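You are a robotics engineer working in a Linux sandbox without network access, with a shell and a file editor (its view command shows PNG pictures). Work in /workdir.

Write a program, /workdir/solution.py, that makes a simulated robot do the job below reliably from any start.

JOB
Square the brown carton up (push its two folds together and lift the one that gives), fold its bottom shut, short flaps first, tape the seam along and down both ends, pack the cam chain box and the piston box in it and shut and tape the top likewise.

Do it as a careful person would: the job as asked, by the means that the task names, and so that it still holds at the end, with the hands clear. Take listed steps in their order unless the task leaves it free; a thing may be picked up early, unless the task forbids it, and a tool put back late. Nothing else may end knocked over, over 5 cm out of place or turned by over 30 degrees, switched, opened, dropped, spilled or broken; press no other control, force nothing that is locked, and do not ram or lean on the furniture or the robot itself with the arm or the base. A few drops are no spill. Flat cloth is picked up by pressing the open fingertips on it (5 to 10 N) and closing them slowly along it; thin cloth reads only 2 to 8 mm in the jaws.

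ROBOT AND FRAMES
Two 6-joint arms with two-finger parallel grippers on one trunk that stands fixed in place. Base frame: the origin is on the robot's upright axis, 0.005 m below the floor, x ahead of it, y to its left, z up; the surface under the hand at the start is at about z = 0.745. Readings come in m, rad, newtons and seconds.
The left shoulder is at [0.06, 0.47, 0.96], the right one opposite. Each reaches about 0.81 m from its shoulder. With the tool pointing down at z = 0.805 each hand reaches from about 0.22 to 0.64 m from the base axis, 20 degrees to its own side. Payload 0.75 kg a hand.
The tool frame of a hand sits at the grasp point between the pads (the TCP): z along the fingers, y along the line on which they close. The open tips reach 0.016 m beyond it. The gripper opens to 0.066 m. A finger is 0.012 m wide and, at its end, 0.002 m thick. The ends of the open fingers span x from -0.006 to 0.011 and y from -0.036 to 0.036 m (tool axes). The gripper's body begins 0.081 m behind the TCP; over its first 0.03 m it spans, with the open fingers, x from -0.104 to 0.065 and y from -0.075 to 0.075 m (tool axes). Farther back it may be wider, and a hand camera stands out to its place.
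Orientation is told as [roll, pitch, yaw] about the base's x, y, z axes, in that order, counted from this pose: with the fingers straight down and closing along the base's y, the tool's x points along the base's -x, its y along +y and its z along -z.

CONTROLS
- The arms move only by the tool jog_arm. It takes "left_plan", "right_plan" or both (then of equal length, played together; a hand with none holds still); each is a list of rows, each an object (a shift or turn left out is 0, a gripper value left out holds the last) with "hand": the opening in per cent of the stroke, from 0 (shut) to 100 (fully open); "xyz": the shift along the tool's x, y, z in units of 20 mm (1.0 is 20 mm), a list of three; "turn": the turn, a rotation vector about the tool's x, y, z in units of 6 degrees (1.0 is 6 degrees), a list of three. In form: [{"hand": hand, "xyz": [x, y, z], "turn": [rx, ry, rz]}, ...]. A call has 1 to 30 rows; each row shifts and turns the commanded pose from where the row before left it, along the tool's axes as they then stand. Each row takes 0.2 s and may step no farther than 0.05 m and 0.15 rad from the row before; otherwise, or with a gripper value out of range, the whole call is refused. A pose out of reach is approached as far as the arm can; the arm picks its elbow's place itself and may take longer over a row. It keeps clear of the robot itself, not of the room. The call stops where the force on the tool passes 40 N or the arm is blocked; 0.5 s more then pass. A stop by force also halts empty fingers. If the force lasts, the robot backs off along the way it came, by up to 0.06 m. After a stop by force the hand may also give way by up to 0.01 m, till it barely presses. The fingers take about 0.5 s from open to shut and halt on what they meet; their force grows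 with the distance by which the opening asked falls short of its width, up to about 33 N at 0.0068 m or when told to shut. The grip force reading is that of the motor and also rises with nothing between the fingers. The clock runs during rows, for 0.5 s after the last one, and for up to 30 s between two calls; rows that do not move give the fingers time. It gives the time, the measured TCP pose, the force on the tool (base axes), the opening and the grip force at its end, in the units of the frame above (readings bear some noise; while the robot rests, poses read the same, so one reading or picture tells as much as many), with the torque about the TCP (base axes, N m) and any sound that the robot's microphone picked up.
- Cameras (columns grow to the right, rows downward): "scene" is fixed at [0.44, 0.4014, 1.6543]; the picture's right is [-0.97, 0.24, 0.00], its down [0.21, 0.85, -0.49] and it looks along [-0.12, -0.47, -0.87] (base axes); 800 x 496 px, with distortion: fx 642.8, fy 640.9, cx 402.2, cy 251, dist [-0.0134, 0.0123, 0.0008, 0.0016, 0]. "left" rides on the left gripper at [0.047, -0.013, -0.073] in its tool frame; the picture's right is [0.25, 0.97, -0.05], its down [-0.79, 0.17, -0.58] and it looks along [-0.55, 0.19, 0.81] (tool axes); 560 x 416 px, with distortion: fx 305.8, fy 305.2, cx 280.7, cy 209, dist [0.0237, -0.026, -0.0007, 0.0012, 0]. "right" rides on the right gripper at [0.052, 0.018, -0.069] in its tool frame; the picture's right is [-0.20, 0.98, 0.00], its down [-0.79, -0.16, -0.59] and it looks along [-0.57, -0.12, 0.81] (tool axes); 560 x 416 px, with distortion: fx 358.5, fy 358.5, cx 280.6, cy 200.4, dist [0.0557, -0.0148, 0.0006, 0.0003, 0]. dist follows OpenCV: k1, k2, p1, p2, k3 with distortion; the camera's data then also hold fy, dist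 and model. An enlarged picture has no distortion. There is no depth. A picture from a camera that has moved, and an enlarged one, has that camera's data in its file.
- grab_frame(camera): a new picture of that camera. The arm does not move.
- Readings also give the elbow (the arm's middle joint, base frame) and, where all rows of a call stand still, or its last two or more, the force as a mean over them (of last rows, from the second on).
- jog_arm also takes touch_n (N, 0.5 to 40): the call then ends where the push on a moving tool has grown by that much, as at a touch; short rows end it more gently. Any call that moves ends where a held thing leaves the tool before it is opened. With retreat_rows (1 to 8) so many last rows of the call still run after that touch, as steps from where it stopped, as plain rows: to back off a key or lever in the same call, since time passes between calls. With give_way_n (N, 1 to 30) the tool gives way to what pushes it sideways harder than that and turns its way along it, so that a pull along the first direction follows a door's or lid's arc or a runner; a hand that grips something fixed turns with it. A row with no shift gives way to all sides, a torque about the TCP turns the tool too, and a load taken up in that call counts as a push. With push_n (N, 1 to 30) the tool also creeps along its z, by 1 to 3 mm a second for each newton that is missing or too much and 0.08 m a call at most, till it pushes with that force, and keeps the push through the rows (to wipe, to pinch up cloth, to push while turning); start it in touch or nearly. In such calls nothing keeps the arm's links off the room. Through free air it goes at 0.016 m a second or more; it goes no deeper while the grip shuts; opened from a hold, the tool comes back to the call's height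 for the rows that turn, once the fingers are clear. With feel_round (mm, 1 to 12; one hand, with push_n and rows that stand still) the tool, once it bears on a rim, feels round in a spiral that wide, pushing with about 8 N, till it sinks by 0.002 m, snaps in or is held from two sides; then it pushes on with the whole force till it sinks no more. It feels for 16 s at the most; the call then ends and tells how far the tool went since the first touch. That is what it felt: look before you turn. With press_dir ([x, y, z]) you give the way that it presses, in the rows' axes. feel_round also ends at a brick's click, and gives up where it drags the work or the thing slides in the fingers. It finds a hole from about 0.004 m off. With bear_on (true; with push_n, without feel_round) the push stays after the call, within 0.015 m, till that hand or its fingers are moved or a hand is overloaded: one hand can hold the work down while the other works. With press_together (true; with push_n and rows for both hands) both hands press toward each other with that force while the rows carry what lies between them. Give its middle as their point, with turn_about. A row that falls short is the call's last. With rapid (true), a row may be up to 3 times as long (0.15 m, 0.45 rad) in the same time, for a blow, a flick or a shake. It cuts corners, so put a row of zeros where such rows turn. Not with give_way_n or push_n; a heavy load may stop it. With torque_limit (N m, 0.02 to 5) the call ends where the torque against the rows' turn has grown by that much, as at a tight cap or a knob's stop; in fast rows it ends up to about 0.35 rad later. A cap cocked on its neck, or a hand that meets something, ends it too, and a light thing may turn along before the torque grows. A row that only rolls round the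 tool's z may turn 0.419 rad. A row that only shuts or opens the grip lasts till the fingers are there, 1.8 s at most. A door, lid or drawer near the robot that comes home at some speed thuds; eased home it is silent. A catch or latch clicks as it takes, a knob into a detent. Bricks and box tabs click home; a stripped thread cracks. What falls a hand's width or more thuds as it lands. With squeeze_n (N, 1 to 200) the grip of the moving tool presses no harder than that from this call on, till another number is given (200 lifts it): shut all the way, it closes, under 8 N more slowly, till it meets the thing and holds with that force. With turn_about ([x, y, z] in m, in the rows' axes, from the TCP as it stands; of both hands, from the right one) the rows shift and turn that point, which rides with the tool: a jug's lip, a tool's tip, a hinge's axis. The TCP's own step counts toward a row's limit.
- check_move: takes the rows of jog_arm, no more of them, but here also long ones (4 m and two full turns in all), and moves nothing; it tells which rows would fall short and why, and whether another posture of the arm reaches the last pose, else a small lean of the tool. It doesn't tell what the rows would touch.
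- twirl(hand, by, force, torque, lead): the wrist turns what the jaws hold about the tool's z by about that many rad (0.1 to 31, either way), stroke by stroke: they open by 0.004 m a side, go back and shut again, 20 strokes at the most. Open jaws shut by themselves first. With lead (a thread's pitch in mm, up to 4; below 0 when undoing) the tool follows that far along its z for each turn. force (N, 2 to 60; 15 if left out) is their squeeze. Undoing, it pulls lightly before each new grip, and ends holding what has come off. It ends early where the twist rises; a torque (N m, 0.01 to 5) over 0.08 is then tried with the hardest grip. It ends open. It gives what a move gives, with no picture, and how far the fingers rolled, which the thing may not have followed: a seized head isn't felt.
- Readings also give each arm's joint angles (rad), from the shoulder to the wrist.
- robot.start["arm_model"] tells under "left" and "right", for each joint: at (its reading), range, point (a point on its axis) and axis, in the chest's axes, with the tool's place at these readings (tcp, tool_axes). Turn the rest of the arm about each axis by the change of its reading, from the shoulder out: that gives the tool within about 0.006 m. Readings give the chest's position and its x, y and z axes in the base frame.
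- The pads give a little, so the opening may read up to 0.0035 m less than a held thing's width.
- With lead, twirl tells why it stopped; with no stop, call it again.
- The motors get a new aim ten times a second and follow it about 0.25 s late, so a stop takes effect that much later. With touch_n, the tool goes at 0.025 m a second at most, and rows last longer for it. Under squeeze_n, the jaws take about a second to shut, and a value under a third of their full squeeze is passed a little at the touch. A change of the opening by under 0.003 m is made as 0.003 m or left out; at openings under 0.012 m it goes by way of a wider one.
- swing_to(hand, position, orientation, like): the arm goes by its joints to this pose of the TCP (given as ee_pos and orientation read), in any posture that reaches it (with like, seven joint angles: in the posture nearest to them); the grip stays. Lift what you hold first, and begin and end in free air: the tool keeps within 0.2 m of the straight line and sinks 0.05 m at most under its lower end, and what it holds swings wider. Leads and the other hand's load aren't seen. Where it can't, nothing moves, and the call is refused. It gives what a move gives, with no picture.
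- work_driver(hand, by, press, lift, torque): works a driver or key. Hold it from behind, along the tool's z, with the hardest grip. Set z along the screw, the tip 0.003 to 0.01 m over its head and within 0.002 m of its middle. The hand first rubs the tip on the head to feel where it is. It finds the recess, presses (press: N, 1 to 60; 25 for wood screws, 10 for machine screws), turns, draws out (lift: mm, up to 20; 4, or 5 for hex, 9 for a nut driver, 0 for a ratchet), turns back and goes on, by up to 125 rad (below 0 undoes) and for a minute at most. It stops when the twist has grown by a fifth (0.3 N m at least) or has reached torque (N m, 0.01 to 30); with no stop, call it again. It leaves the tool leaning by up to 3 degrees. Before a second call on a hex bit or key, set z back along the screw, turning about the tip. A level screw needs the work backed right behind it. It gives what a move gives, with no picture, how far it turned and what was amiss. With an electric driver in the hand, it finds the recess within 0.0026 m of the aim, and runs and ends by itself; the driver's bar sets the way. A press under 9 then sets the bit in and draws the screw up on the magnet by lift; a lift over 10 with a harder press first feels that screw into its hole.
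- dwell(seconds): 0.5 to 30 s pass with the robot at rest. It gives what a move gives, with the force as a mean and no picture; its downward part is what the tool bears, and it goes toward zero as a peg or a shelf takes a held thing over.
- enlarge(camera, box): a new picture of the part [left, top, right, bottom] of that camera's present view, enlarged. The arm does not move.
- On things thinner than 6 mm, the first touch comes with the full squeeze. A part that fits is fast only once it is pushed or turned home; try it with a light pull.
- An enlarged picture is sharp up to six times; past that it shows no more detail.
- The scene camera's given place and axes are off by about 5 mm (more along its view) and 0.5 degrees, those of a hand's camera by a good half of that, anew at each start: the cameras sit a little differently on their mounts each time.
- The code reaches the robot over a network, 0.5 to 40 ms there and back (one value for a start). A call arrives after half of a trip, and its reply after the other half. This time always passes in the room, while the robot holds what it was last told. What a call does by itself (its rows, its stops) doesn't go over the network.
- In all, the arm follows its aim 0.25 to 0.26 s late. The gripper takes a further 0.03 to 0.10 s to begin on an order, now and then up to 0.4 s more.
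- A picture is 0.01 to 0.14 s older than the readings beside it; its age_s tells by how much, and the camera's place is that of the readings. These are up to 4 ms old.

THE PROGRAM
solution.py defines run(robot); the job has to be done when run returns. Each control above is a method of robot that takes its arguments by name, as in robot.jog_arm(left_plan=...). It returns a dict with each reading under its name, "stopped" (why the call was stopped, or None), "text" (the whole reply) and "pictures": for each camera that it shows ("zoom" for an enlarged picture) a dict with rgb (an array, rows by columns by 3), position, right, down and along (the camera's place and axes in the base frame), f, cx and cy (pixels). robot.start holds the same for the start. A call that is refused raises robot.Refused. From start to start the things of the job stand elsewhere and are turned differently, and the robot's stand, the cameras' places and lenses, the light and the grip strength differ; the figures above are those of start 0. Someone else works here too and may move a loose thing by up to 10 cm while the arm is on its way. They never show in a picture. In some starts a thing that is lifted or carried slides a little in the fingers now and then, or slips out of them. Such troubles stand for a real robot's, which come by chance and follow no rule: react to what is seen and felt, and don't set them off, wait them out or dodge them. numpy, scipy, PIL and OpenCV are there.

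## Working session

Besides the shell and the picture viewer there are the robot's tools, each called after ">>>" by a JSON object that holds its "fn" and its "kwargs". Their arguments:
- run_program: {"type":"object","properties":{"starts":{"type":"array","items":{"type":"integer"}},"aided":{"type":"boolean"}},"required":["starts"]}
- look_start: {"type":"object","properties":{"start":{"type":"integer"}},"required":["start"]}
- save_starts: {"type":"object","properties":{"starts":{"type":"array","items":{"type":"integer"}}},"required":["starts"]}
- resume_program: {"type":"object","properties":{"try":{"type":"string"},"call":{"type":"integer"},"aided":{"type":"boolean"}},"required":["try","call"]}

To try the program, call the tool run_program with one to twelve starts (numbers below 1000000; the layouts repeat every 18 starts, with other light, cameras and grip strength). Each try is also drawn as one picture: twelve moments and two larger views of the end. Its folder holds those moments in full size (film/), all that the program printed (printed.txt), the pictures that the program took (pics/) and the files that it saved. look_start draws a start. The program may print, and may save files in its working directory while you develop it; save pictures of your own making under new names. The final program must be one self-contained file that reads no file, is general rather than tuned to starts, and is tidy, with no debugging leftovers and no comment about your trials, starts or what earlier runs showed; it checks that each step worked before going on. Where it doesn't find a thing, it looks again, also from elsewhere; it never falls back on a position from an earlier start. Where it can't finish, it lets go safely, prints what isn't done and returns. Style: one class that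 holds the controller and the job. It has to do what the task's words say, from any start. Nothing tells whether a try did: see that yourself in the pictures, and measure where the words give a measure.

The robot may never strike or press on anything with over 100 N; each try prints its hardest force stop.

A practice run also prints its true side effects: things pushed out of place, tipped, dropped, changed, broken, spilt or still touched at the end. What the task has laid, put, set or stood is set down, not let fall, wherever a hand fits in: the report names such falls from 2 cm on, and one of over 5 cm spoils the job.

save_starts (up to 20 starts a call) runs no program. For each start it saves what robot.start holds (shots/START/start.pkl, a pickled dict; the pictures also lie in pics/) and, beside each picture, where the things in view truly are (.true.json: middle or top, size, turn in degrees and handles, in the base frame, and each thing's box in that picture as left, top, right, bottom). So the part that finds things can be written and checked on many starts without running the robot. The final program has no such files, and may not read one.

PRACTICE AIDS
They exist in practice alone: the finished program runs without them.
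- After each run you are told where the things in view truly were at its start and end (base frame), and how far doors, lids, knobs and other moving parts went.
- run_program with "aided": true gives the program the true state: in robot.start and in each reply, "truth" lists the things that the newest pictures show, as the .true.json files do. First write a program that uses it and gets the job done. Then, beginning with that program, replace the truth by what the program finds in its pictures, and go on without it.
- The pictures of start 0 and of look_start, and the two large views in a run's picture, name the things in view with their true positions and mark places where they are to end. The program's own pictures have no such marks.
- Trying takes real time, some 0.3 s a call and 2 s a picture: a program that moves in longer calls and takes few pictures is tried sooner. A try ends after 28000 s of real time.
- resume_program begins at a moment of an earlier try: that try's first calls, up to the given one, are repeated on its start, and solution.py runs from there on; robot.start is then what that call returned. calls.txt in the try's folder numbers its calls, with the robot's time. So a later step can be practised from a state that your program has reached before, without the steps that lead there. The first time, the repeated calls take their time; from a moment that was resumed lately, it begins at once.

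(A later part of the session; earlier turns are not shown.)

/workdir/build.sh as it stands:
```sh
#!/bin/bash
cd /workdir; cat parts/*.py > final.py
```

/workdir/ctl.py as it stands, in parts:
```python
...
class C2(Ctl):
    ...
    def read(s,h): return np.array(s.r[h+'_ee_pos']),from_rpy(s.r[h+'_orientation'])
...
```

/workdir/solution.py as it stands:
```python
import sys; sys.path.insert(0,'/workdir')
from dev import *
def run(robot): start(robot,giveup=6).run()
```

```bash
cd /workdir; cat parts/20_vision.py
```

```text
    # ------------------------------------------------------------------------------ finding things
    def among_others(self, name, shape):
        """A thing's shape together with the blocks that may hide it."""
        return shape[0], shape[1] + [self.blocks[other] for other in ("deck", "carton", "leaflet", *BOXES) if other in self.blocks and other != name]

    def match(self, name, views, model, seeds, spread, reach, step, count=2):
        """Gives the values near the seeds with which the shape model(values) fits the views best, and how well."""

        def shape(values):
            return self.among_others(name, model(values))

        found = [refine(views, shape, values, spread) for values in sweep(views, shape, seeds, reach, step, count)]
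        fits = [agreement(views, shape(values)) for values in found]
        return (found[np.argmax(fits)], max(fits)) if found else (None, 0)

    def carton_pose(self, middle, yaw, corner):
        if self.posture == "lying":
            return vec(*middle[:2], self.table + CARD + SHORT_WALL / 2 * np.sin(corner * DEG)), rot(Z * yaw) @ rot(X * 90 * DEG)
        return vec(*middle[:2], self.table + MIDDLE_HEIGHT[self.posture]), rot(Z * yaw)

    def carton_model(self, values):
        """The carton's shape from x, y, its heading, the angle between its walls and those of its upper flaps."""
        return placed(carton_shape(values[3], (values[4:], self.folds[1])), self.carton_pose(values, *values[2:4]))

    def carton_state(self):
        return self.posture, self.corner, self.folds.copy()

    def carton_values(self):
        return vec(*self.middle[:2], heading(self.u), self.corner, *self.folds[0])

    def place_carton(self, middle, u, posture=None):
        """Notes where the carton is and how much room it takes."""
        self.u, self.v, self.posture = u, np.cross(Z, u), posture or self.posture
        self.middle, axes = self.carton_pose(middle, heading(u), self.corner)[0], rot(Z * heading(u))
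        points = self.carton_model(self.carton_values())[0].reshape(-1, 3) @ axes
        self.blocks["carton"] = axes @ (points.max(0) + points.min(0)) / 2, axes, np.ptp(points, axis=0) / 2

    def spot_carton(self, views, wide=False):
        """Looks for the carton round where it should be, or all over the table. Gives its values and how well they fit."""
        flat, shut = self.corner < 5, self.folds[:, 0] > 85
        seeds = [self.carton_values() + vec(0, 0, turn * DEG, shear, 0, 0, 0, 0) for turn in (range(-84, 85, 7) if wide else (-7, 0, 7))
                 for shear in ((0,) if flat or shut.any() else (-12, 0, 12))]
        spread = vec(0.006, 0.006, 0.04, 3 * (not flat), *vec(4, 6, 4, 6) * (not flat and not shut[0]))
        return self.match("carton", views, self.carton_model, seeds, spread, *((0.225, 0.015, 4) if wide else (0.11, 0.01, 3)))

    def note_carton(self, views, wide=False):
        """Notes where the views show the carton, and in which of its possible states. Gives how well that fits."""
        expected, others, results = self.carton_state(), self.doubts, []
        if self.folds[0, ::2].max() > 30 and self.posture not in self.taped:  # long flaps spring back
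            others = [(*expected[:2], np.array([(fold, self.folds[0, 1], fold, self.folds[0, 3]), self.folds[1]])) for fold in (15, 50, 70, 90)]
        for self.posture, self.corner, self.folds in (expected, *others):
            results.append((*self.spot_carton(views, wide), self.posture, self.folds[1]))
        values, fit, posture, far_folds = max(results, key=lambda result: result[1])
        self.posture, self.corner, self.folds = expected
        if fit > FOUND:
            self.corner, self.folds, self.doubts = values[3], np.array([values[4:], far_folds]), []
            self.place_carton(values, rot(Z * values[2]) @ X, posture)
        return fit

    def candidates(self, name, views, colour, height, wide):
        """Where a thing of this colour may be: round where it should be, or anywhere."""
        spots = colour_spots(views, colour, self.table + height)
        return spots[:14] if wide else spots[norm(level(spots - self.blocks[name][0])) < 0.16][:5]

    def note_gun(self, views, wide=False):
        def pose(values):  # of the gun, from the place of its roll and its heading
            rotation = rot(Z * values[2])
            return vec(*values[:2], self.table + GUN_HALF[2]) - rotation @ ROLL, rotation

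        seeds = [vec(x, y, yaw * DEG) for x, y, _ in self.candidates("gun", views, "red", 0.05, wide) for yaw in range(0, 360, 10)]
        if "gun" in self.blocks:
            roll, rotation = composed(self.blocks["gun"], (ROLL, np.eye(3)))
            seeds.append(vec(*roll[:2], heading(rotation[:, 0])))
        values, fit = self.match("gun", views, lambda values: placed(gun_shape(), pose(values)), seeds, (0.005, 0.005, 0.06), 0.024, 0.008, 8)
        if fit > FOUND:
            self.blocks["gun"] = *pose(values), GUN_HALF
        return fit

    def note_box(self, name, views, wide=False):
        size, colour = BOXES[name]

        def block(values):  # from x, y, the heading, which of its sizes is the height, and its scale
            upright = round(values[3])
            half = vec(*np.delete(size, upright), size[upright]) * values[4] / 2
            return vec(*values[:2], self.table + half[2]), rot(Z * values[2]), half

        def model(values):
            middle, rotation, half = block(values)
            return placed((CUBE * half, [(*ORIGIN, half)]), (middle, rotation))

        spots = [spot for spot in self.candidates(name, views, colour, size[2], wide) if distance([spot], self.blocks["gun"]) > 0.005]
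        groups = [[vec(x, y, yaw * DEG, upright, 1) for yaw in range(0, 180, 12)] for x, y, _ in spots for upright in range(3)]
        if name in self.blocks:
            middle, rotation, half = self.blocks[name]
            groups.append([vec(*middle[:2], heading(rotation[:, 0]), (half > half[2]).sum(), 1)])
        found = [self.match(name, views, model, seeds, (0.003, 0.003, 0.08, 0, 0.015), 0.05, 0.005, 3) for seeds in groups]
        # So plain a shape fits clutter fairly well, and the higher it stands the less likely it is.
        values, fit = max(((values, fit - 0.1 - 2 * (size[round(values[3])] - size[2])) for values, fit in found),
                          key=lambda result: result[1], default=(None, 0))
        if fit > FOUND:
            self.blocks[name] = block(values)
        return fit

    def note_leaflet(self, views, points):
        """Finds the face of the leaflet that stands behind the carton, starting from the points seen on it."""
        high = points[(points[:, 2] > self.table + 0.1) & (abs(points[:, 1]) < 0.6)]

        def pose(values):
            rotation = rot(Z * values[2]) @ rot(Y * LEAFLET_LEAN * DEG)
            return vec(*values[:2], self.table + 0.005 + LEAFLET_HALF[2] * rotation[2, 2]), rotation

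        seeds = [vec(*np.median(high, 0)[:2], yaw * DEG) for yaw in range(-48, 49, 6)]
        values, fit = self.match("leaflet", views, lambda values: placed(box_shape(LEAFLET_HALF), pose(values)), seeds,
                                 (0.008, 0.008, 0.04), 0.09, 0.015)
        if fit > FOUND:
            self.blocks["leaflet"] = *composed(pose(values), (0.019 * X, np.eye(3))), LEAFLET_HALF + 0.019 * X
            del self.blocks["background"]

    def level_table(self, views):
        """Measures the table's height and slope from the flat carton, and tilts the base frame till it is level."""
        pose, shape = self.carton_pose(self.middle, heading(self.u), self.corner), carton_shape(self.corner, self.folds)
        change = np.zeros(6)
        for spread in (0.01, 0.003):
            change = refine(views, lambda change: placed(shape, nudged(pose, change)), change, np.repeat((spread, 2 * spread), 3))
        middle, rotation = nudged(pose, change)
        tilt = rot(np.cross(rotation[:, 1], Z))
        levelling = middle - tilt @ middle, tilt
        self.base = {hand: composed(levelling, self.base[hand]) for hand in HANDS}
        self.mount["scene"] = composed(levelling, self.mount["scene"])
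        for view in views:
            view.eye, view.axes = composed(levelling, (view.eye, view.axes))
        self.table += middle[2] - pose[0][2]
        self.place_carton(middle, unit(level(rotation[:, 0])))

    def align_scene(self, view):
        """Corrects the scene camera's pose so that it shows the things where the hands' cameras do."""
        shape = joined(*map(self.shape_of, ("carton", "gun", *BOXES)), (CUBE[:0], [DECK]))
        if "leaflet" in self.blocks:
            shape = joined(shape, placed(box_shape(LEAFLET_HALF, -0.019 * X), self.blocks["leaflet"]))
        shape, middle = placed(shape, (-self.middle, np.eye(3))), (self.middle, np.eye(3))
        change = refine([view], lambda change: placed(shape, nudged(middle, change)), np.zeros(6), np.repeat((0.005, 0.008), 3))
        seen, turn = nudged(middle, change)
        self.mount["scene"] = composed((self.middle - turn.T @ seen, turn.T), self.mount["scene"])

    def note(self, name, views, wide=False):
        """Notes where the views show a thing, and tells whether they do."""
        if name == "carton":
            return self.note_carton(views, wide) > FOUND
        return (self.note_gun(views, wide) if name == "gun" else self.note_box(name, views, wide)) > FOUND

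    def views_of(self, name):
        """Views of the place where a thing should be."""
        middle, axes, half = self.blocks[name]
        if name == "carton":
            eyes = [(hand, middle - 0.25 * SIDE[hand] * self.u - 0.07 * self.v + 0.32 * Z) for hand in HANDS]
        else:
            hand = "right" if name == "gun" else "left"
            above = middle + 0.08 * unit(level(SHOULDER[hand] - middle)) + (0.22 + 0.7 * half[0]) * Z
            eyes = [(hand, above + 0.1 * np.sign(axes[:, 1] @ (SHOULDER[hand] - middle)) * axes[:, 1]), (hand, above)]
        return [view for hand, eye in eyes for view in self.look(hand, eye, middle)] + [self.snap("scene")]

    def find(self, name, hands=HANDS):
        """Looks for a thing where it should be; failing that, round that place and then all over the table."""
        for again in (False, True, True):
            views = self.views_of(name)
            if len(views) > 1 and self.note(name, views):
                return views
            for hand in hands * again:
                self.rest(hand)
            for hand in hands * again:
                views += self.overview(hand)
                self.rest(hand)
            self.note(name, views, wide=True)
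        raise RuntimeError(f"the {name} is not to be seen")

    def shape_of(self, name):
        if name == "carton":
            return self.carton_model(self.carton_values())
        return placed(gun_shape() if name == "gun" else box_shape(self.blocks[name][2]), self.blocks[name])

    def has_moved(self, name, views):
        shape = self.among_others(name, self.shape_of(name))

        def model(shift):
            return placed(shape, (vec(*shift, 0), np.eye(3)))

        here = agreement(views, model(refine(views, model, np.zeros(2), (0.001, 0.001))))
        shift, fit = self.match(name, views, model, [np.zeros(2)], (0.003, 0.003), 0.11, 0.005)
        return here < 0.6 * FOUND and exposure(views, shape) > 200 or norm(shift) > 0.008 and fit > max(here + 0.1, FOUND)

    def confirm(self, name, hands):
        """Makes sure, with the hands about to touch it, that a thing is still where it was."""
        if self.has_moved(name, [self.snap(camera) for camera in (*hands, "scene")]):
            raise RuntimeError(f"the {name} is no longer where it was")

    def note_grip(self, views):
        """Notes how the views show the gun to lie in the jaws, and gives how well that fits."""
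        tool, grip = self.pose("right"), composed(self.gun_in_hand, (GUN_GRIP, np.eye(3)))

        def in_hand(change):
            return composed(nudged(grip, change), (-GUN_GRIP, np.eye(3)))

        def shape(change):
            return self.among_others("gun", placed(gun_shape(), composed(tool, in_hand(change))))

        best, best_fit, enough = None, 0, 0.8
        if exposure(views[1:], shape(np.zeros(6))) < 650:  # the hand's own camera can hardly tell a small swerve
            best = refine(views, shape, np.zeros(6), (0.002, 0.001, 0.002, 0.03, 0.012, 0.04))
            best_fit, enough = agreement(views, shape(best)), 0.65
        spread = vec(0.004, 0.002, 0.003, 0.06, 0.06, 0.06)
        for swerve, pry in sorted(itertools.product((0, -10, 10, -20, 20), (0, -10, 10)), key=norm):
            if best_fit > enough:
                break
            change = refine(views, shape, vec(0, 0, 0, 0, swerve * DEG, pry * DEG), spread)
            change = refine(views, shape, change, spread / 2)
            fit = agreement(views, shape(change))
            if fit > best_fit + 0.02:
                best, best_fit = change, fit
        if best_fit > FOUND:
            self.gun_in_hand = in_hand(best)
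        return best_fit

    def find_grip(self):
        """Looks at the gun in the hand, where it may turn and slide."""
        if self.opening("right") < 0.01:
            raise RuntimeError("the gun has slipped out of the hand")
        own = self.snap("right")  # sees the handle from close by, and right between the fingers
        own.near, own.clear = 0.15, cv2.erode(own.filled // 255, np.ones((7, 7)), borderValue=0)
        views = [own, self.snap("left"), self.close_up(composed(self.pose("right"), self.gun_in_hand)[0], 0.19)]
        if self.note_grip(views) <= FOUND:
            raise RuntimeError("the gun has slid too far in the jaws")

    def tape_shows(self, views):
        """For places along the seam and down both ends: how much more orange or shiny than the card beside them they are."""
        places = [(along, 0) for along in np.linspace(-0.11, 0.11, 12)] + [(end, down) for end in (-HALF_LENGTH, HALF_LENGTH) for down in (0.012, 0.031)]
        contrasts = []
        for along, down in places:
            out = np.sign(along) * self.u if down else Z
            points = self.middle + along * self.u + (HALF_HEIGHT - down) * Z + np.outer((-0.006, 0.006, -0.045, 0.045), self.v)
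            seen = []
            for view in views:
                pixels = project(view, points)[0]
                if unit(view.eye - points[0]) @ out > 0.25 and lookup(view.clear, pixels).all():
                    colours = np.log(lookup(cv2.blur(view.rgb, (3, 3)), pixels) + 12.0)
                    red, _, blue = (colours[:2] - colours[2:].mean(0)).T
                    seen.append((red + abs(blue)).min())
            contrasts.append(max(seen, default=np.nan))
        return vec(*contrasts)

    def map_table(self, views):
        """Notes the points to the left of the carton at which the views show anything but bare table."""
        grid = np.stack(np.meshgrid(np.arange(0.15, 0.75, 0.01), np.arange(0, 0.75, 0.01), [self.table], indexing="ij"), -1)[:, :, 0]
        loose = [(middle, axes, half + 0.015) for middle, axes, half in (self.blocks[name] for name in ("carton", *BOXES))]
        bare = seen = 0
        for view in views:
            pixels = project(view, grid)[0]
            covered, clear = hidden(view.eye, grid.reshape(-1, 3), loose).reshape(grid.shape[:2]), lookup(view.clear, pixels) > 0
            colour = np.log(lookup(cv2.blur(view.rgb, (5, 5)), pixels) + 12.0) @ np.array([[1, 0, 0], [-1, 1, 0.4], [0, -1, 0]])
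            sample = colour[clear & ~covered & (norm(level(grid) - vec(0.45, 0.15, 0)) < 0.15)]
            if len(sample) > 100:
                bare, seen = bare + (clear & (covered | (norm(colour - np.median(sample, 0)) < 0.17))), seen + clear
        self.taken = KDTree(level(grid[cv2.medianBlur(np.uint8(bare <= 0.4 * seen), 3) > 0]))

    def survey(self):
        """Looks over the table in many postures, keeping well above all on it. Calibrates and finds the things."""
        self.blocks = {"deck": DECK, "table": (vec(0.6, 0, 0.75), np.eye(3), vec(0.5, 1.2, 0.1)),
                       "background": (vec(0.82, -0.2, 0.85), np.eye(3), vec(0.29, 0.45, 0.18))}
        above, aslant, scenes = [], [], [self.snap("scene")]
        self.anchor()
        self.rest("right")
        for hand in HANDS:
            above += self.overview(hand)
            for *eye, roll, wrist in SURVEY[hand]:
                aslant += self.look(hand, vec(*eye), vec(0.66, -0.15, 0.84), (roll - 15, roll, roll + 15), wrist)
            scenes.append(self.snap("scene"))
            self.rest(hand)
        scenes.append(self.snap("scene"))
        bench = np.array(list(itertools.product(np.linspace(0.35, 0.8, 10), np.linspace(-0.5, 0.3, 17), [0.8])))
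        above.append(max(scenes, key=lambda view: lookup(view.clear, project(view, bench)[0]).sum()))
        self.take_stock(above, aslant)
        self.anchor()

    def take_stock(self, above, aslant):
        points = self.calibrate(above + aslant)
        self.table = 0.74
        self.place_carton(vec(0.42, -0.22, 0), -Y, "lying")
        rough = self.spot_carton(above, wide=True)[0]
        self.place_carton(rough, rot(Z * rough[2]) @ X)
        self.level_table(above + aslant)
        for name in ("carton", "gun", *BOXES):
            if not self.note(name, above, wide=name != "carton"):
                raise RuntimeError(f"the {name} is not to be seen")
        self.note_leaflet(aslant, points)
        self.map_table(above)
        self.align_scene(above[-1])
        self.blocks["table"] = vec(0.6, 0, self.table - 0.05), np.eye(3), vec(0.5, 1.2, 0.05)
        self.blocks["left clutter"] = vec(0.7, 0.8, self.table), np.eye(3), vec(0.4, 0.4, 0.1)
        self.blocks["right clutter"] = vec(0.7, -1.05, self.table), np.eye(3), vec(0.4, 0.4, 0.08)
        self.gun_home = self.blocks["gun"]
        for share in np.linspace(1, 0, 12):  # the carton is kept as far from the deck as the leaflet allows
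            self.bench_x = np.interp(share, (0, 1), BENCH_X)
            outermost = (1 - share) * OUTERMOST[0] + share * OUTERMOST[1]
            points = np.vstack(np.linspace(0.5 * outermost, outermost, 8)) + vec(self.bench_x, 0, self.table)
            if distance(points, self.blocks.get("leaflet") or self.blocks["background"]) > 0.02:
                break
```

```bash
cd /workdir; cat parts/05_pictures.py
```

```text
# ---------------------------------------------------------------------------------- pictures
def skew(a):
    return np.cross(np.eye(3), a[..., None, :])


def project(view, points):
    """The pixels at which points appear in a view, and their depths."""
    local = (points - view.eye) @ view.axes
    depth = local[..., 2]
    return local[..., :2] / np.maximum(depth, 0.02)[..., None] * view.focal + view.centre, depth


def rays(view, pixels):
    flat = (pixels - view.centre) / view.focal
    return unit(flat @ view.axes[:, :2].T + view.axes[:, 2])


def match_features(views):
    """Points seen in three views or more: their rough places, and rows of (view, point, column, row)."""
    sift, pixels, looks = cv2.SIFT_create(2000, contrastThreshold=0.02), [], []
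    for view in views:
        keys, look = sift.detectAndCompute(cv2.cvtColor(view.rgb, cv2.COLOR_RGB2GRAY), view.clear)
        pixels.append(np.array([key.pt for key in keys]).reshape(-1, 2) - 0.25)
        looks.append(np.sqrt(look / look.sum(1, keepdims=True)) if len(keys) > 2 else np.zeros((2, 128), "f4"))
    first = np.cumsum([0, *map(len, pixels)])
    links = [np.zeros((0, 2), int)]
    for (i, a), (j, b) in itertools.combinations(enumerate(views), 2):
        pairs = np.array([(best.queryIdx, best.trainIdx) for best, second in cv2.BFMatcher().knnMatch(looks[i], looks[j], k=2)
                          if best.distance < 0.75 * second.distance], int).reshape(-1, 2)
        ray_a, ray_b, base = rays(a, pixels[i][pairs[:, 0]]), rays(b, pixels[j][pairs[:, 1]]), b.eye - a.eye
        pairs = pairs[abs(np.cross(ray_a, ray_b) @ base) < 0.02 + 0.15 * norm(base)]
        if len(pairs) >= 14:
            flat_a, flat_b = (pixels[i][pairs[:, 0]] - a.centre) / a.focal, (pixels[j][pairs[:, 1]] - b.centre) / b.focal
            agree = cv2.findEssentialMat(flat_a, flat_b, np.eye(3), cv2.RANSAC, 0.999, 0.003)[1]
            if agree is not None and agree.sum() >= 14:
                links.append(pairs[agree.ravel() > 0] + first[[i, j]])
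    links = np.vstack(links)
    graph = sparse.coo_matrix((np.ones(len(links)), links.T), shape=(first[-1], first[-1]))
    track = sparse.csgraph.connected_components(graph, directed=False)[1]
    seen_in, pixels = np.repeat(np.arange(len(views)), np.diff(first)), np.vstack(pixels)
    points, sightings = [], []
    for label in np.flatnonzero(np.bincount(track) >= 3):
        members = np.flatnonzero(track == label)
        across = np.array([np.eye(3) - np.outer(ray, ray) for ray in (rays(views[seen_in[m]], pixels[m]) for m in members)])
        if len(set(seen_in[members])) == len(members) and np.linalg.eigvalsh(across.sum(0))[0] > 0.03:
            sightings += [(seen_in[m], len(points), *pixels[m]) for m in members]
            points.append(np.linalg.solve(across.sum(0), sum(part @ views[i].eye for part, i in zip(across, seen_in[members]))))
    return np.array(points), np.array(sightings)


def edge_distances(view):
    """For each of twelve directions, how far every pixel is from an edge that runs about that way."""
    if view.edges is None:
        red, green, blue = cv2.split(np.log(view.rgb.astype("f4") + 12))
        layers = [cv2.GaussianBlur(layer, (0, 0), blur) for layer, blur in
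                  (((red + green + blue) / 3, 0.8), (2.5 * (red - green), 1.2), (1.5 * (green - blue), 1.2))]
        slopes = np.array([cv2.Sobel(layer, -1, 1, 0) + 1j * cv2.Sobel(layer, -1, 0, 1) for layer in layers]) / 8
        slope = np.sqrt((slopes ** 2).sum(0)) * 1000
        weakest = max(12, 2.5 * np.median(abs(slope[view.clear > 0])))
        found = (cv2.Canny(slope.real.astype("i2"), slope.imag.astype("i2"), weakest, 2 * weakest, L2gradient=True) > 0) & (view.clear > 0)
        view.edges = np.array([cv2.distanceTransform(np.uint8(~found | (abs(np.cos(np.angle(slope) - way)) > 0.27)), cv2.DIST_L2, 3).clip(0, 999)
                               for way in np.arange(12) * np.pi / 12], "f2")
    return view.edges


def hidden(eye, points, blocks):
    """Which points lie behind one of the blocks."""
    behind = np.zeros(len(points), bool)
    for middle, rotation, half in blocks:
        start, ray = (eye - middle) @ rotation, (points - eye) @ rotation + 1e-12
        crossings = (np.multiply.outer((-1, 1), half - 0.0003)[:, None] - start) / ray
        enters, leaves = crossings.min(0).max(1), crossings.max(0).min(1)
        behind |= (0 < enters) & (enters < np.minimum(leaves, 1))
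    return behind


def lookup(layer, pixels):
    column, row = np.moveaxis(np.rint(np.clip(pixels, 0, vec(*layer.shape[1::-1]) - 1)).astype(int), -1, 0)
    return layer[row, column]


def sighted(view, shape):
    """Which strokes of a shape show in a view, and their directions, their weights and how far they may be off."""
    middles, ends, normals = shape[0].swapaxes(0, 1)
    pixels, depth = project(view, middles)
    run = 2 * (project(view, ends)[0] - pixels)
    shown = (depth > 0.03) & (abs(((normals - middles) * unit(middles - view.eye)).sum(1)) < 1)
    shown[shown] = ~hidden(view.eye, middles[shown], shape[1])
    return shown, heading(run.T)[shown], np.minimum(norm(run), 10)[shown], np.maximum(1, view.near / depth[shown])


def edge_gap(view, pixels, way):
    """How far strokes at these pixels are from an edge that runs their way, and whether the pixels are clear."""
    column, row = np.moveaxis(np.rint(np.clip(pixels, 0, vec(*view.clear.shape[::-1]) - 1)).astype(int), -1, 0)
    return edge_distances(view)[np.rint(way * 12 / np.pi).astype(int) % 12, row, column].astype("f4"), view.clear[row, column]


def support(view, pixels, way, reach):
    """From 1 for a stroke on an edge to 0 for one that is so many pixels off, and whether its pixel is clear."""
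    gap, clear = edge_gap(view, pixels, way)
    return np.maximum(1 - gap / reach, 0), clear


def exposure(views, shape):
    """How many pixels of a shape's outline the views have in sight."""
    total = 0
    for view in views:
        shown, _, weight, _ = sighted(view, shape)
        total += weight @ lookup(view.clear, project(view, shape[0][shown, 0])[0])
    return total


def agreement(views, shape):
    """The share of a shape's outline that lies on edges in the views; it is lower where little of it shows."""
    met = seen = 0
    for view in views:
        shown, way, weight, slack = sighted(view, shape)
        near, clear = support(view, project(view, shape[0][shown, 0])[0], way, 2.2 * slack)
        met, seen = met + weight @ (clear * (near > 0)), seen + weight @ clear
    return met / (seen + 40)


def linearised(views, model, values, spread):
    """For each view: the pixels of the strokes that show, how they move with each value, and what sighted tells of them."""
    shape = model(values)
    middles = np.array([shape[0][:, 0]] + [(model(values + step) if step.any() else shape)[0][:, 0] for step in np.diag(0.1 * spread)])
    for view in views:
        shown, way, weight, slack = sighted(view, shape)
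        pixels = project(view, middles[:, shown])[0]
        yield view, pixels[0], (pixels[1:] - pixels[0]) / 0.1, way, weight * lookup(view.clear, pixels[0]), slack


def refine(views, model, values, spread):
    """The values near these with which the shape model(values) lies best on the views' edges.

    A random search finds the right edges, and least squares then settle on them.
    """
    random, spread, change = np.random.default_rng(0), vec(*spread), np.zeros(len(values))
    for scale, reach in ((1, 10), (0.5, 6), (0.25, 3.5)):
        parts = list(linearised(views, model, values + change * spread, spread))
        mean, variance = np.zeros(len(values)), np.eye(len(values)) * scale ** 2
        for _ in range(4):
            tries = random.multivariate_normal(mean, variance, 120)
            score = sum(support(view, pixels + np.tensordot(tries, slope, 1), way, reach * slack)[0] @ weight
                        for view, pixels, slope, way, weight, slack in parts) - ((change + tries) ** 2).sum(1)
            best = tries[np.argsort(-score)[:15]]
            mean, variance = best.mean(0), 0.85 * (best - mean).T @ (best - mean) / len(best) + 0.15 * variance
        change += mean
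    for reach in (2, 1.5, 1.2, 1.2):
        normal, pull = np.eye(len(values)), -change
        for view, pixels, slope, way, weight, slack in linearised(views, model, values + change * spread, spread):
            across = np.c_[-np.sin(way), np.cos(way)]
            behind, gap, ahead = edge_gap(view, pixels + np.multiply.outer((-1.5, 0, 1.5), across), way)[0]
            trust = weight / 30 / slack ** 2 / (1 + (gap / reach / slack) ** 2) ** 2
            effect = (slope * across).sum(2)
            normal, pull = normal + effect * trust @ effect.T, pull + effect @ (trust * gap * np.sign(behind - ahead))
        change += np.linalg.solve(normal, pull)
    return values + change * spread


def sweep(views, model, seeds, reach, step, count):
    """The most promising values: each seed is shifted over a grid of its first two values, x and y."""
    shifts = np.arange(-reach, reach + 1e-6, step)
    grid = np.array(list(itertools.product(shifts, shifts, [0])))
    found = []
    for seed in seeds:
        shape, score = model(seed), 0
        for view in views:
            shown, way, weight, _ = sighted(view, shape)
            few = slice(None, None, len(way) // 80 + 1)
            pixels, depth = project(view, shape[0][shown, 0][few] + grid[:, None])
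            near, clear = support(view, pixels, way[few], 2 + step * view.focal[0] / np.maximum(depth, 0.2))
            score = score + (clear * (near - 0.2)) @ weight[few] * few.step
        found += [(score[k], vec(*(seed[:2] + grid[k, :2]), *seed[2:])) for k in np.argsort(-score)[:2]]
    return [values for _, values in sorted(found, key=lambda entry: -entry[0])[:count]]


def tinted(view, colour):
    """Which pixels are strongly red or strongly blue."""
    red, green, blue = cv2.split(np.log(cv2.blur(view.rgb, (3, 3)).astype("f4") + 12))
    return (blue - red > 0.35) if colour == "blue" else (red - green > 0.5) & (red - green > green - blue + 0.3)


def colour_spots(views, colour, height):
    """The places at this height where small patches of a colour show, the plainest first."""
    grid = np.stack(np.meshgrid(np.arange(0.12, 0.8, 0.005), np.arange(-0.9, 0.6, 0.005), [height], indexing="ij"), -1)[:, :, 0]
    met = seen = 0
    for view in views:
        pixels = project(view, grid)[0]
        met, seen = met + lookup(view.clear & tinted(view, colour), pixels), seen + lookup(view.clear, pixels)
    share = met / (seen + 0.5)
    contrast = cv2.GaussianBlur(share, (0, 0), 4) - cv2.GaussianBlur(share, (0, 0), 10)
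    peaks = (contrast == cv2.dilate(contrast, np.ones((13, 13)))) & (contrast > 0.05)
    return grid[peaks][np.argsort(-contrast[peaks])]


# ---------------------------------------------------------------------------------- shapes
# A shape is a pair: short strokes along a thing's outline, and the blocks that it is made of. A stroke is three
# points: its middle, its end and the tip of a normal. The longer the normal, the more exactly edge-on the surface
# must be seen for the stroke to show; sharp edges have none.
def line(a, b, count, weight=1, normal=np.zeros(3)):
    """Strokes from a to b; a weight below 1 shortens each."""
    return np.linspace(a, b, 2 * count + 1)[1::2, None] + np.array([np.zeros(3), (b - a) * weight / count / 2, normal])


def circle(centre, radius):
    points = [centre + radius * toward(X, Y, angle) for angle in range(0, 361, 10)]
    return np.vstack([line(a, b, 1) for a, b in itertools.pairwise(points)])


def joined(*shapes):
    return np.vstack([strokes for strokes, _ in shapes]), [block for _, blocks in shapes for block in blocks]


def cylinder_shape(centre, radius, half):
    ends, outward = (centre - half * Z, centre + half * Z), [toward(X, Y, angle) for angle in range(0, 360, 10)]
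    sides = [line(*ends, 8, normal=out / np.sin(5 * DEG)) + radius * out for out in outward]
    blocks = [(centre, rot(Z * angle * DEG), vec(0.96 * radius, 0.26 * radius, half)) for angle in range(0, 180, 30)]
    return np.vstack(sides + [circle(end, radius) for end in ends]), blocks


def placed(shape, pose):
    strokes, blocks = shape
    return pose[0] + strokes @ pose[1].T, [(*composed(pose, block), block[2]) for block in blocks]


def box_shape(half, middle=np.zeros(3), rounding=0):
    strokes = []
    for axis, a, b in itertools.product(range(3), (-1, 1), (-1, 1)):
        along, first, second = np.roll(np.diag([1, a, b]), axis, 1)
        ends = [middle + (half - rounding) * (end + first + second) for end in (-along, along)]
        outward = [toward(first, second, angle) for angle in (11, 34, 56, 79)] if rounding else [np.zeros(3)]
        strokes += [line(*ends, 10, normal=out / np.sin(11.5 * DEG)) + rounding * out for out in outward]
    return np.vstack(strokes), [(middle, np.eye(3), half - 0.4 * rounding)]


CUBE = box_shape(np.ones(3))[0]


def outline(block):
    """Points along the edges of a block."""
    return block[0] + CUBE[:, 0] * block[2] @ block[1].T


@functools.cache
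def gun_shape():
    span = line(vec(0.093, 0.016, 0), vec(0.128, -0.051, 0), 12)
    band = np.vstack([span - TAPE_HALF * Z, span + TAPE_HALF * Z]), [(vec(0.107, -0.011, 0), rot(-Z * 62.5 * DEG), vec(0.051, 0.0005, TAPE_HALF))]
    corners = [vec(x, y, -0.027) for x, y in ((-0.01, 0.024), (-0.04, 0.023), (-0.04, -0.031), (0.096, -0.044), (0.135, -0.055))]
    plate = np.vstack([line(a, b, 9) for a, b in itertools.pairwise(corners)]), [(vec(0.035, -0.005, -0.028), np.eye(3), vec(0.074, 0.026, 0.001))]
    return joined(box_shape(HANDLE_HALF, HANDLE, 0.006), cylinder_shape(ROLL, ROLL_RADIUS, TAPE_HALF), band, plate,
                  cylinder_shape(ROLLER, ROLLER_RADIUS, 0.025), (circle(ROLL + TAPE_HALF * Z, HUB_RADIUS), []))


def carton_shape(corner, folds):
    """The carton with its ends along z, this angle between its walls and each end's four flaps folded by these angles."""
    across = SHORT_WALL / 2 * toward(X, Y, corner)
    corners = [a * LONG_WALL / 2 * X + b * across for a, b in ((-1, -1), (1, -1), (1, 1), (-1, 1))]
    strokes, plates = [], []
    for a, b, hinge, pair in zip(corners, corners[1:] + corners[:1], HINGES * 2, np.transpose(folds)):
        along, half = unit(b - a), norm(b - a) / 2
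        out = vec(along[1], -along[0], 0)
        plates.append(((a + b + CARD * out) / 2, np.c_[along, Z, out], vec(half, hinge, CARD / 2)))
        strokes += [line(point + CARD * out - hinge * Z, point + CARD * out + hinge * Z, 8) for point in (a, b)]
        for end, fold in zip((Z, -Z), pair):
            up, face = toward(end, -out, fold), toward(out, end, fold)
            first, last = a + hinge * end + 0.002 * along, b + hinge * end - 0.002 * along
            lip = line(first, last, 16, np.interp(fold, (75, 85), (1, 0.01 if hinge == HINGES[0] else 1)))  # tape hides a seam
            rim = np.vstack([line(first, first + FLAP * up, 7), line(last, last + FLAP * up, 7), lip + FLAP * up])
            strokes += [rim, rim + CARD * face, line(first, last, 16, np.clip(fold / 45, 0.01, 1)) + CARD * unit(face + out)]
            plates.append(((first + last + FLAP * up + CARD * face) / 2, np.c_[along, up, face], vec(half - 0.002, FLAP / 2, CARD / 2)))
    return np.vstack(strokes), plates
```

```bash
cd /workdir; ./build.sh; cp final.py solution.py; wc -l solution.py; python3 -c "import ast;ast.parse(open('solution.py').read())"; grep -n "truth\|open(\|pickle" solution.py; df -h /workdir | tail -1
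```

```text
1845 solution.py
/dev/vda        252G   25G   58G  30% /
```

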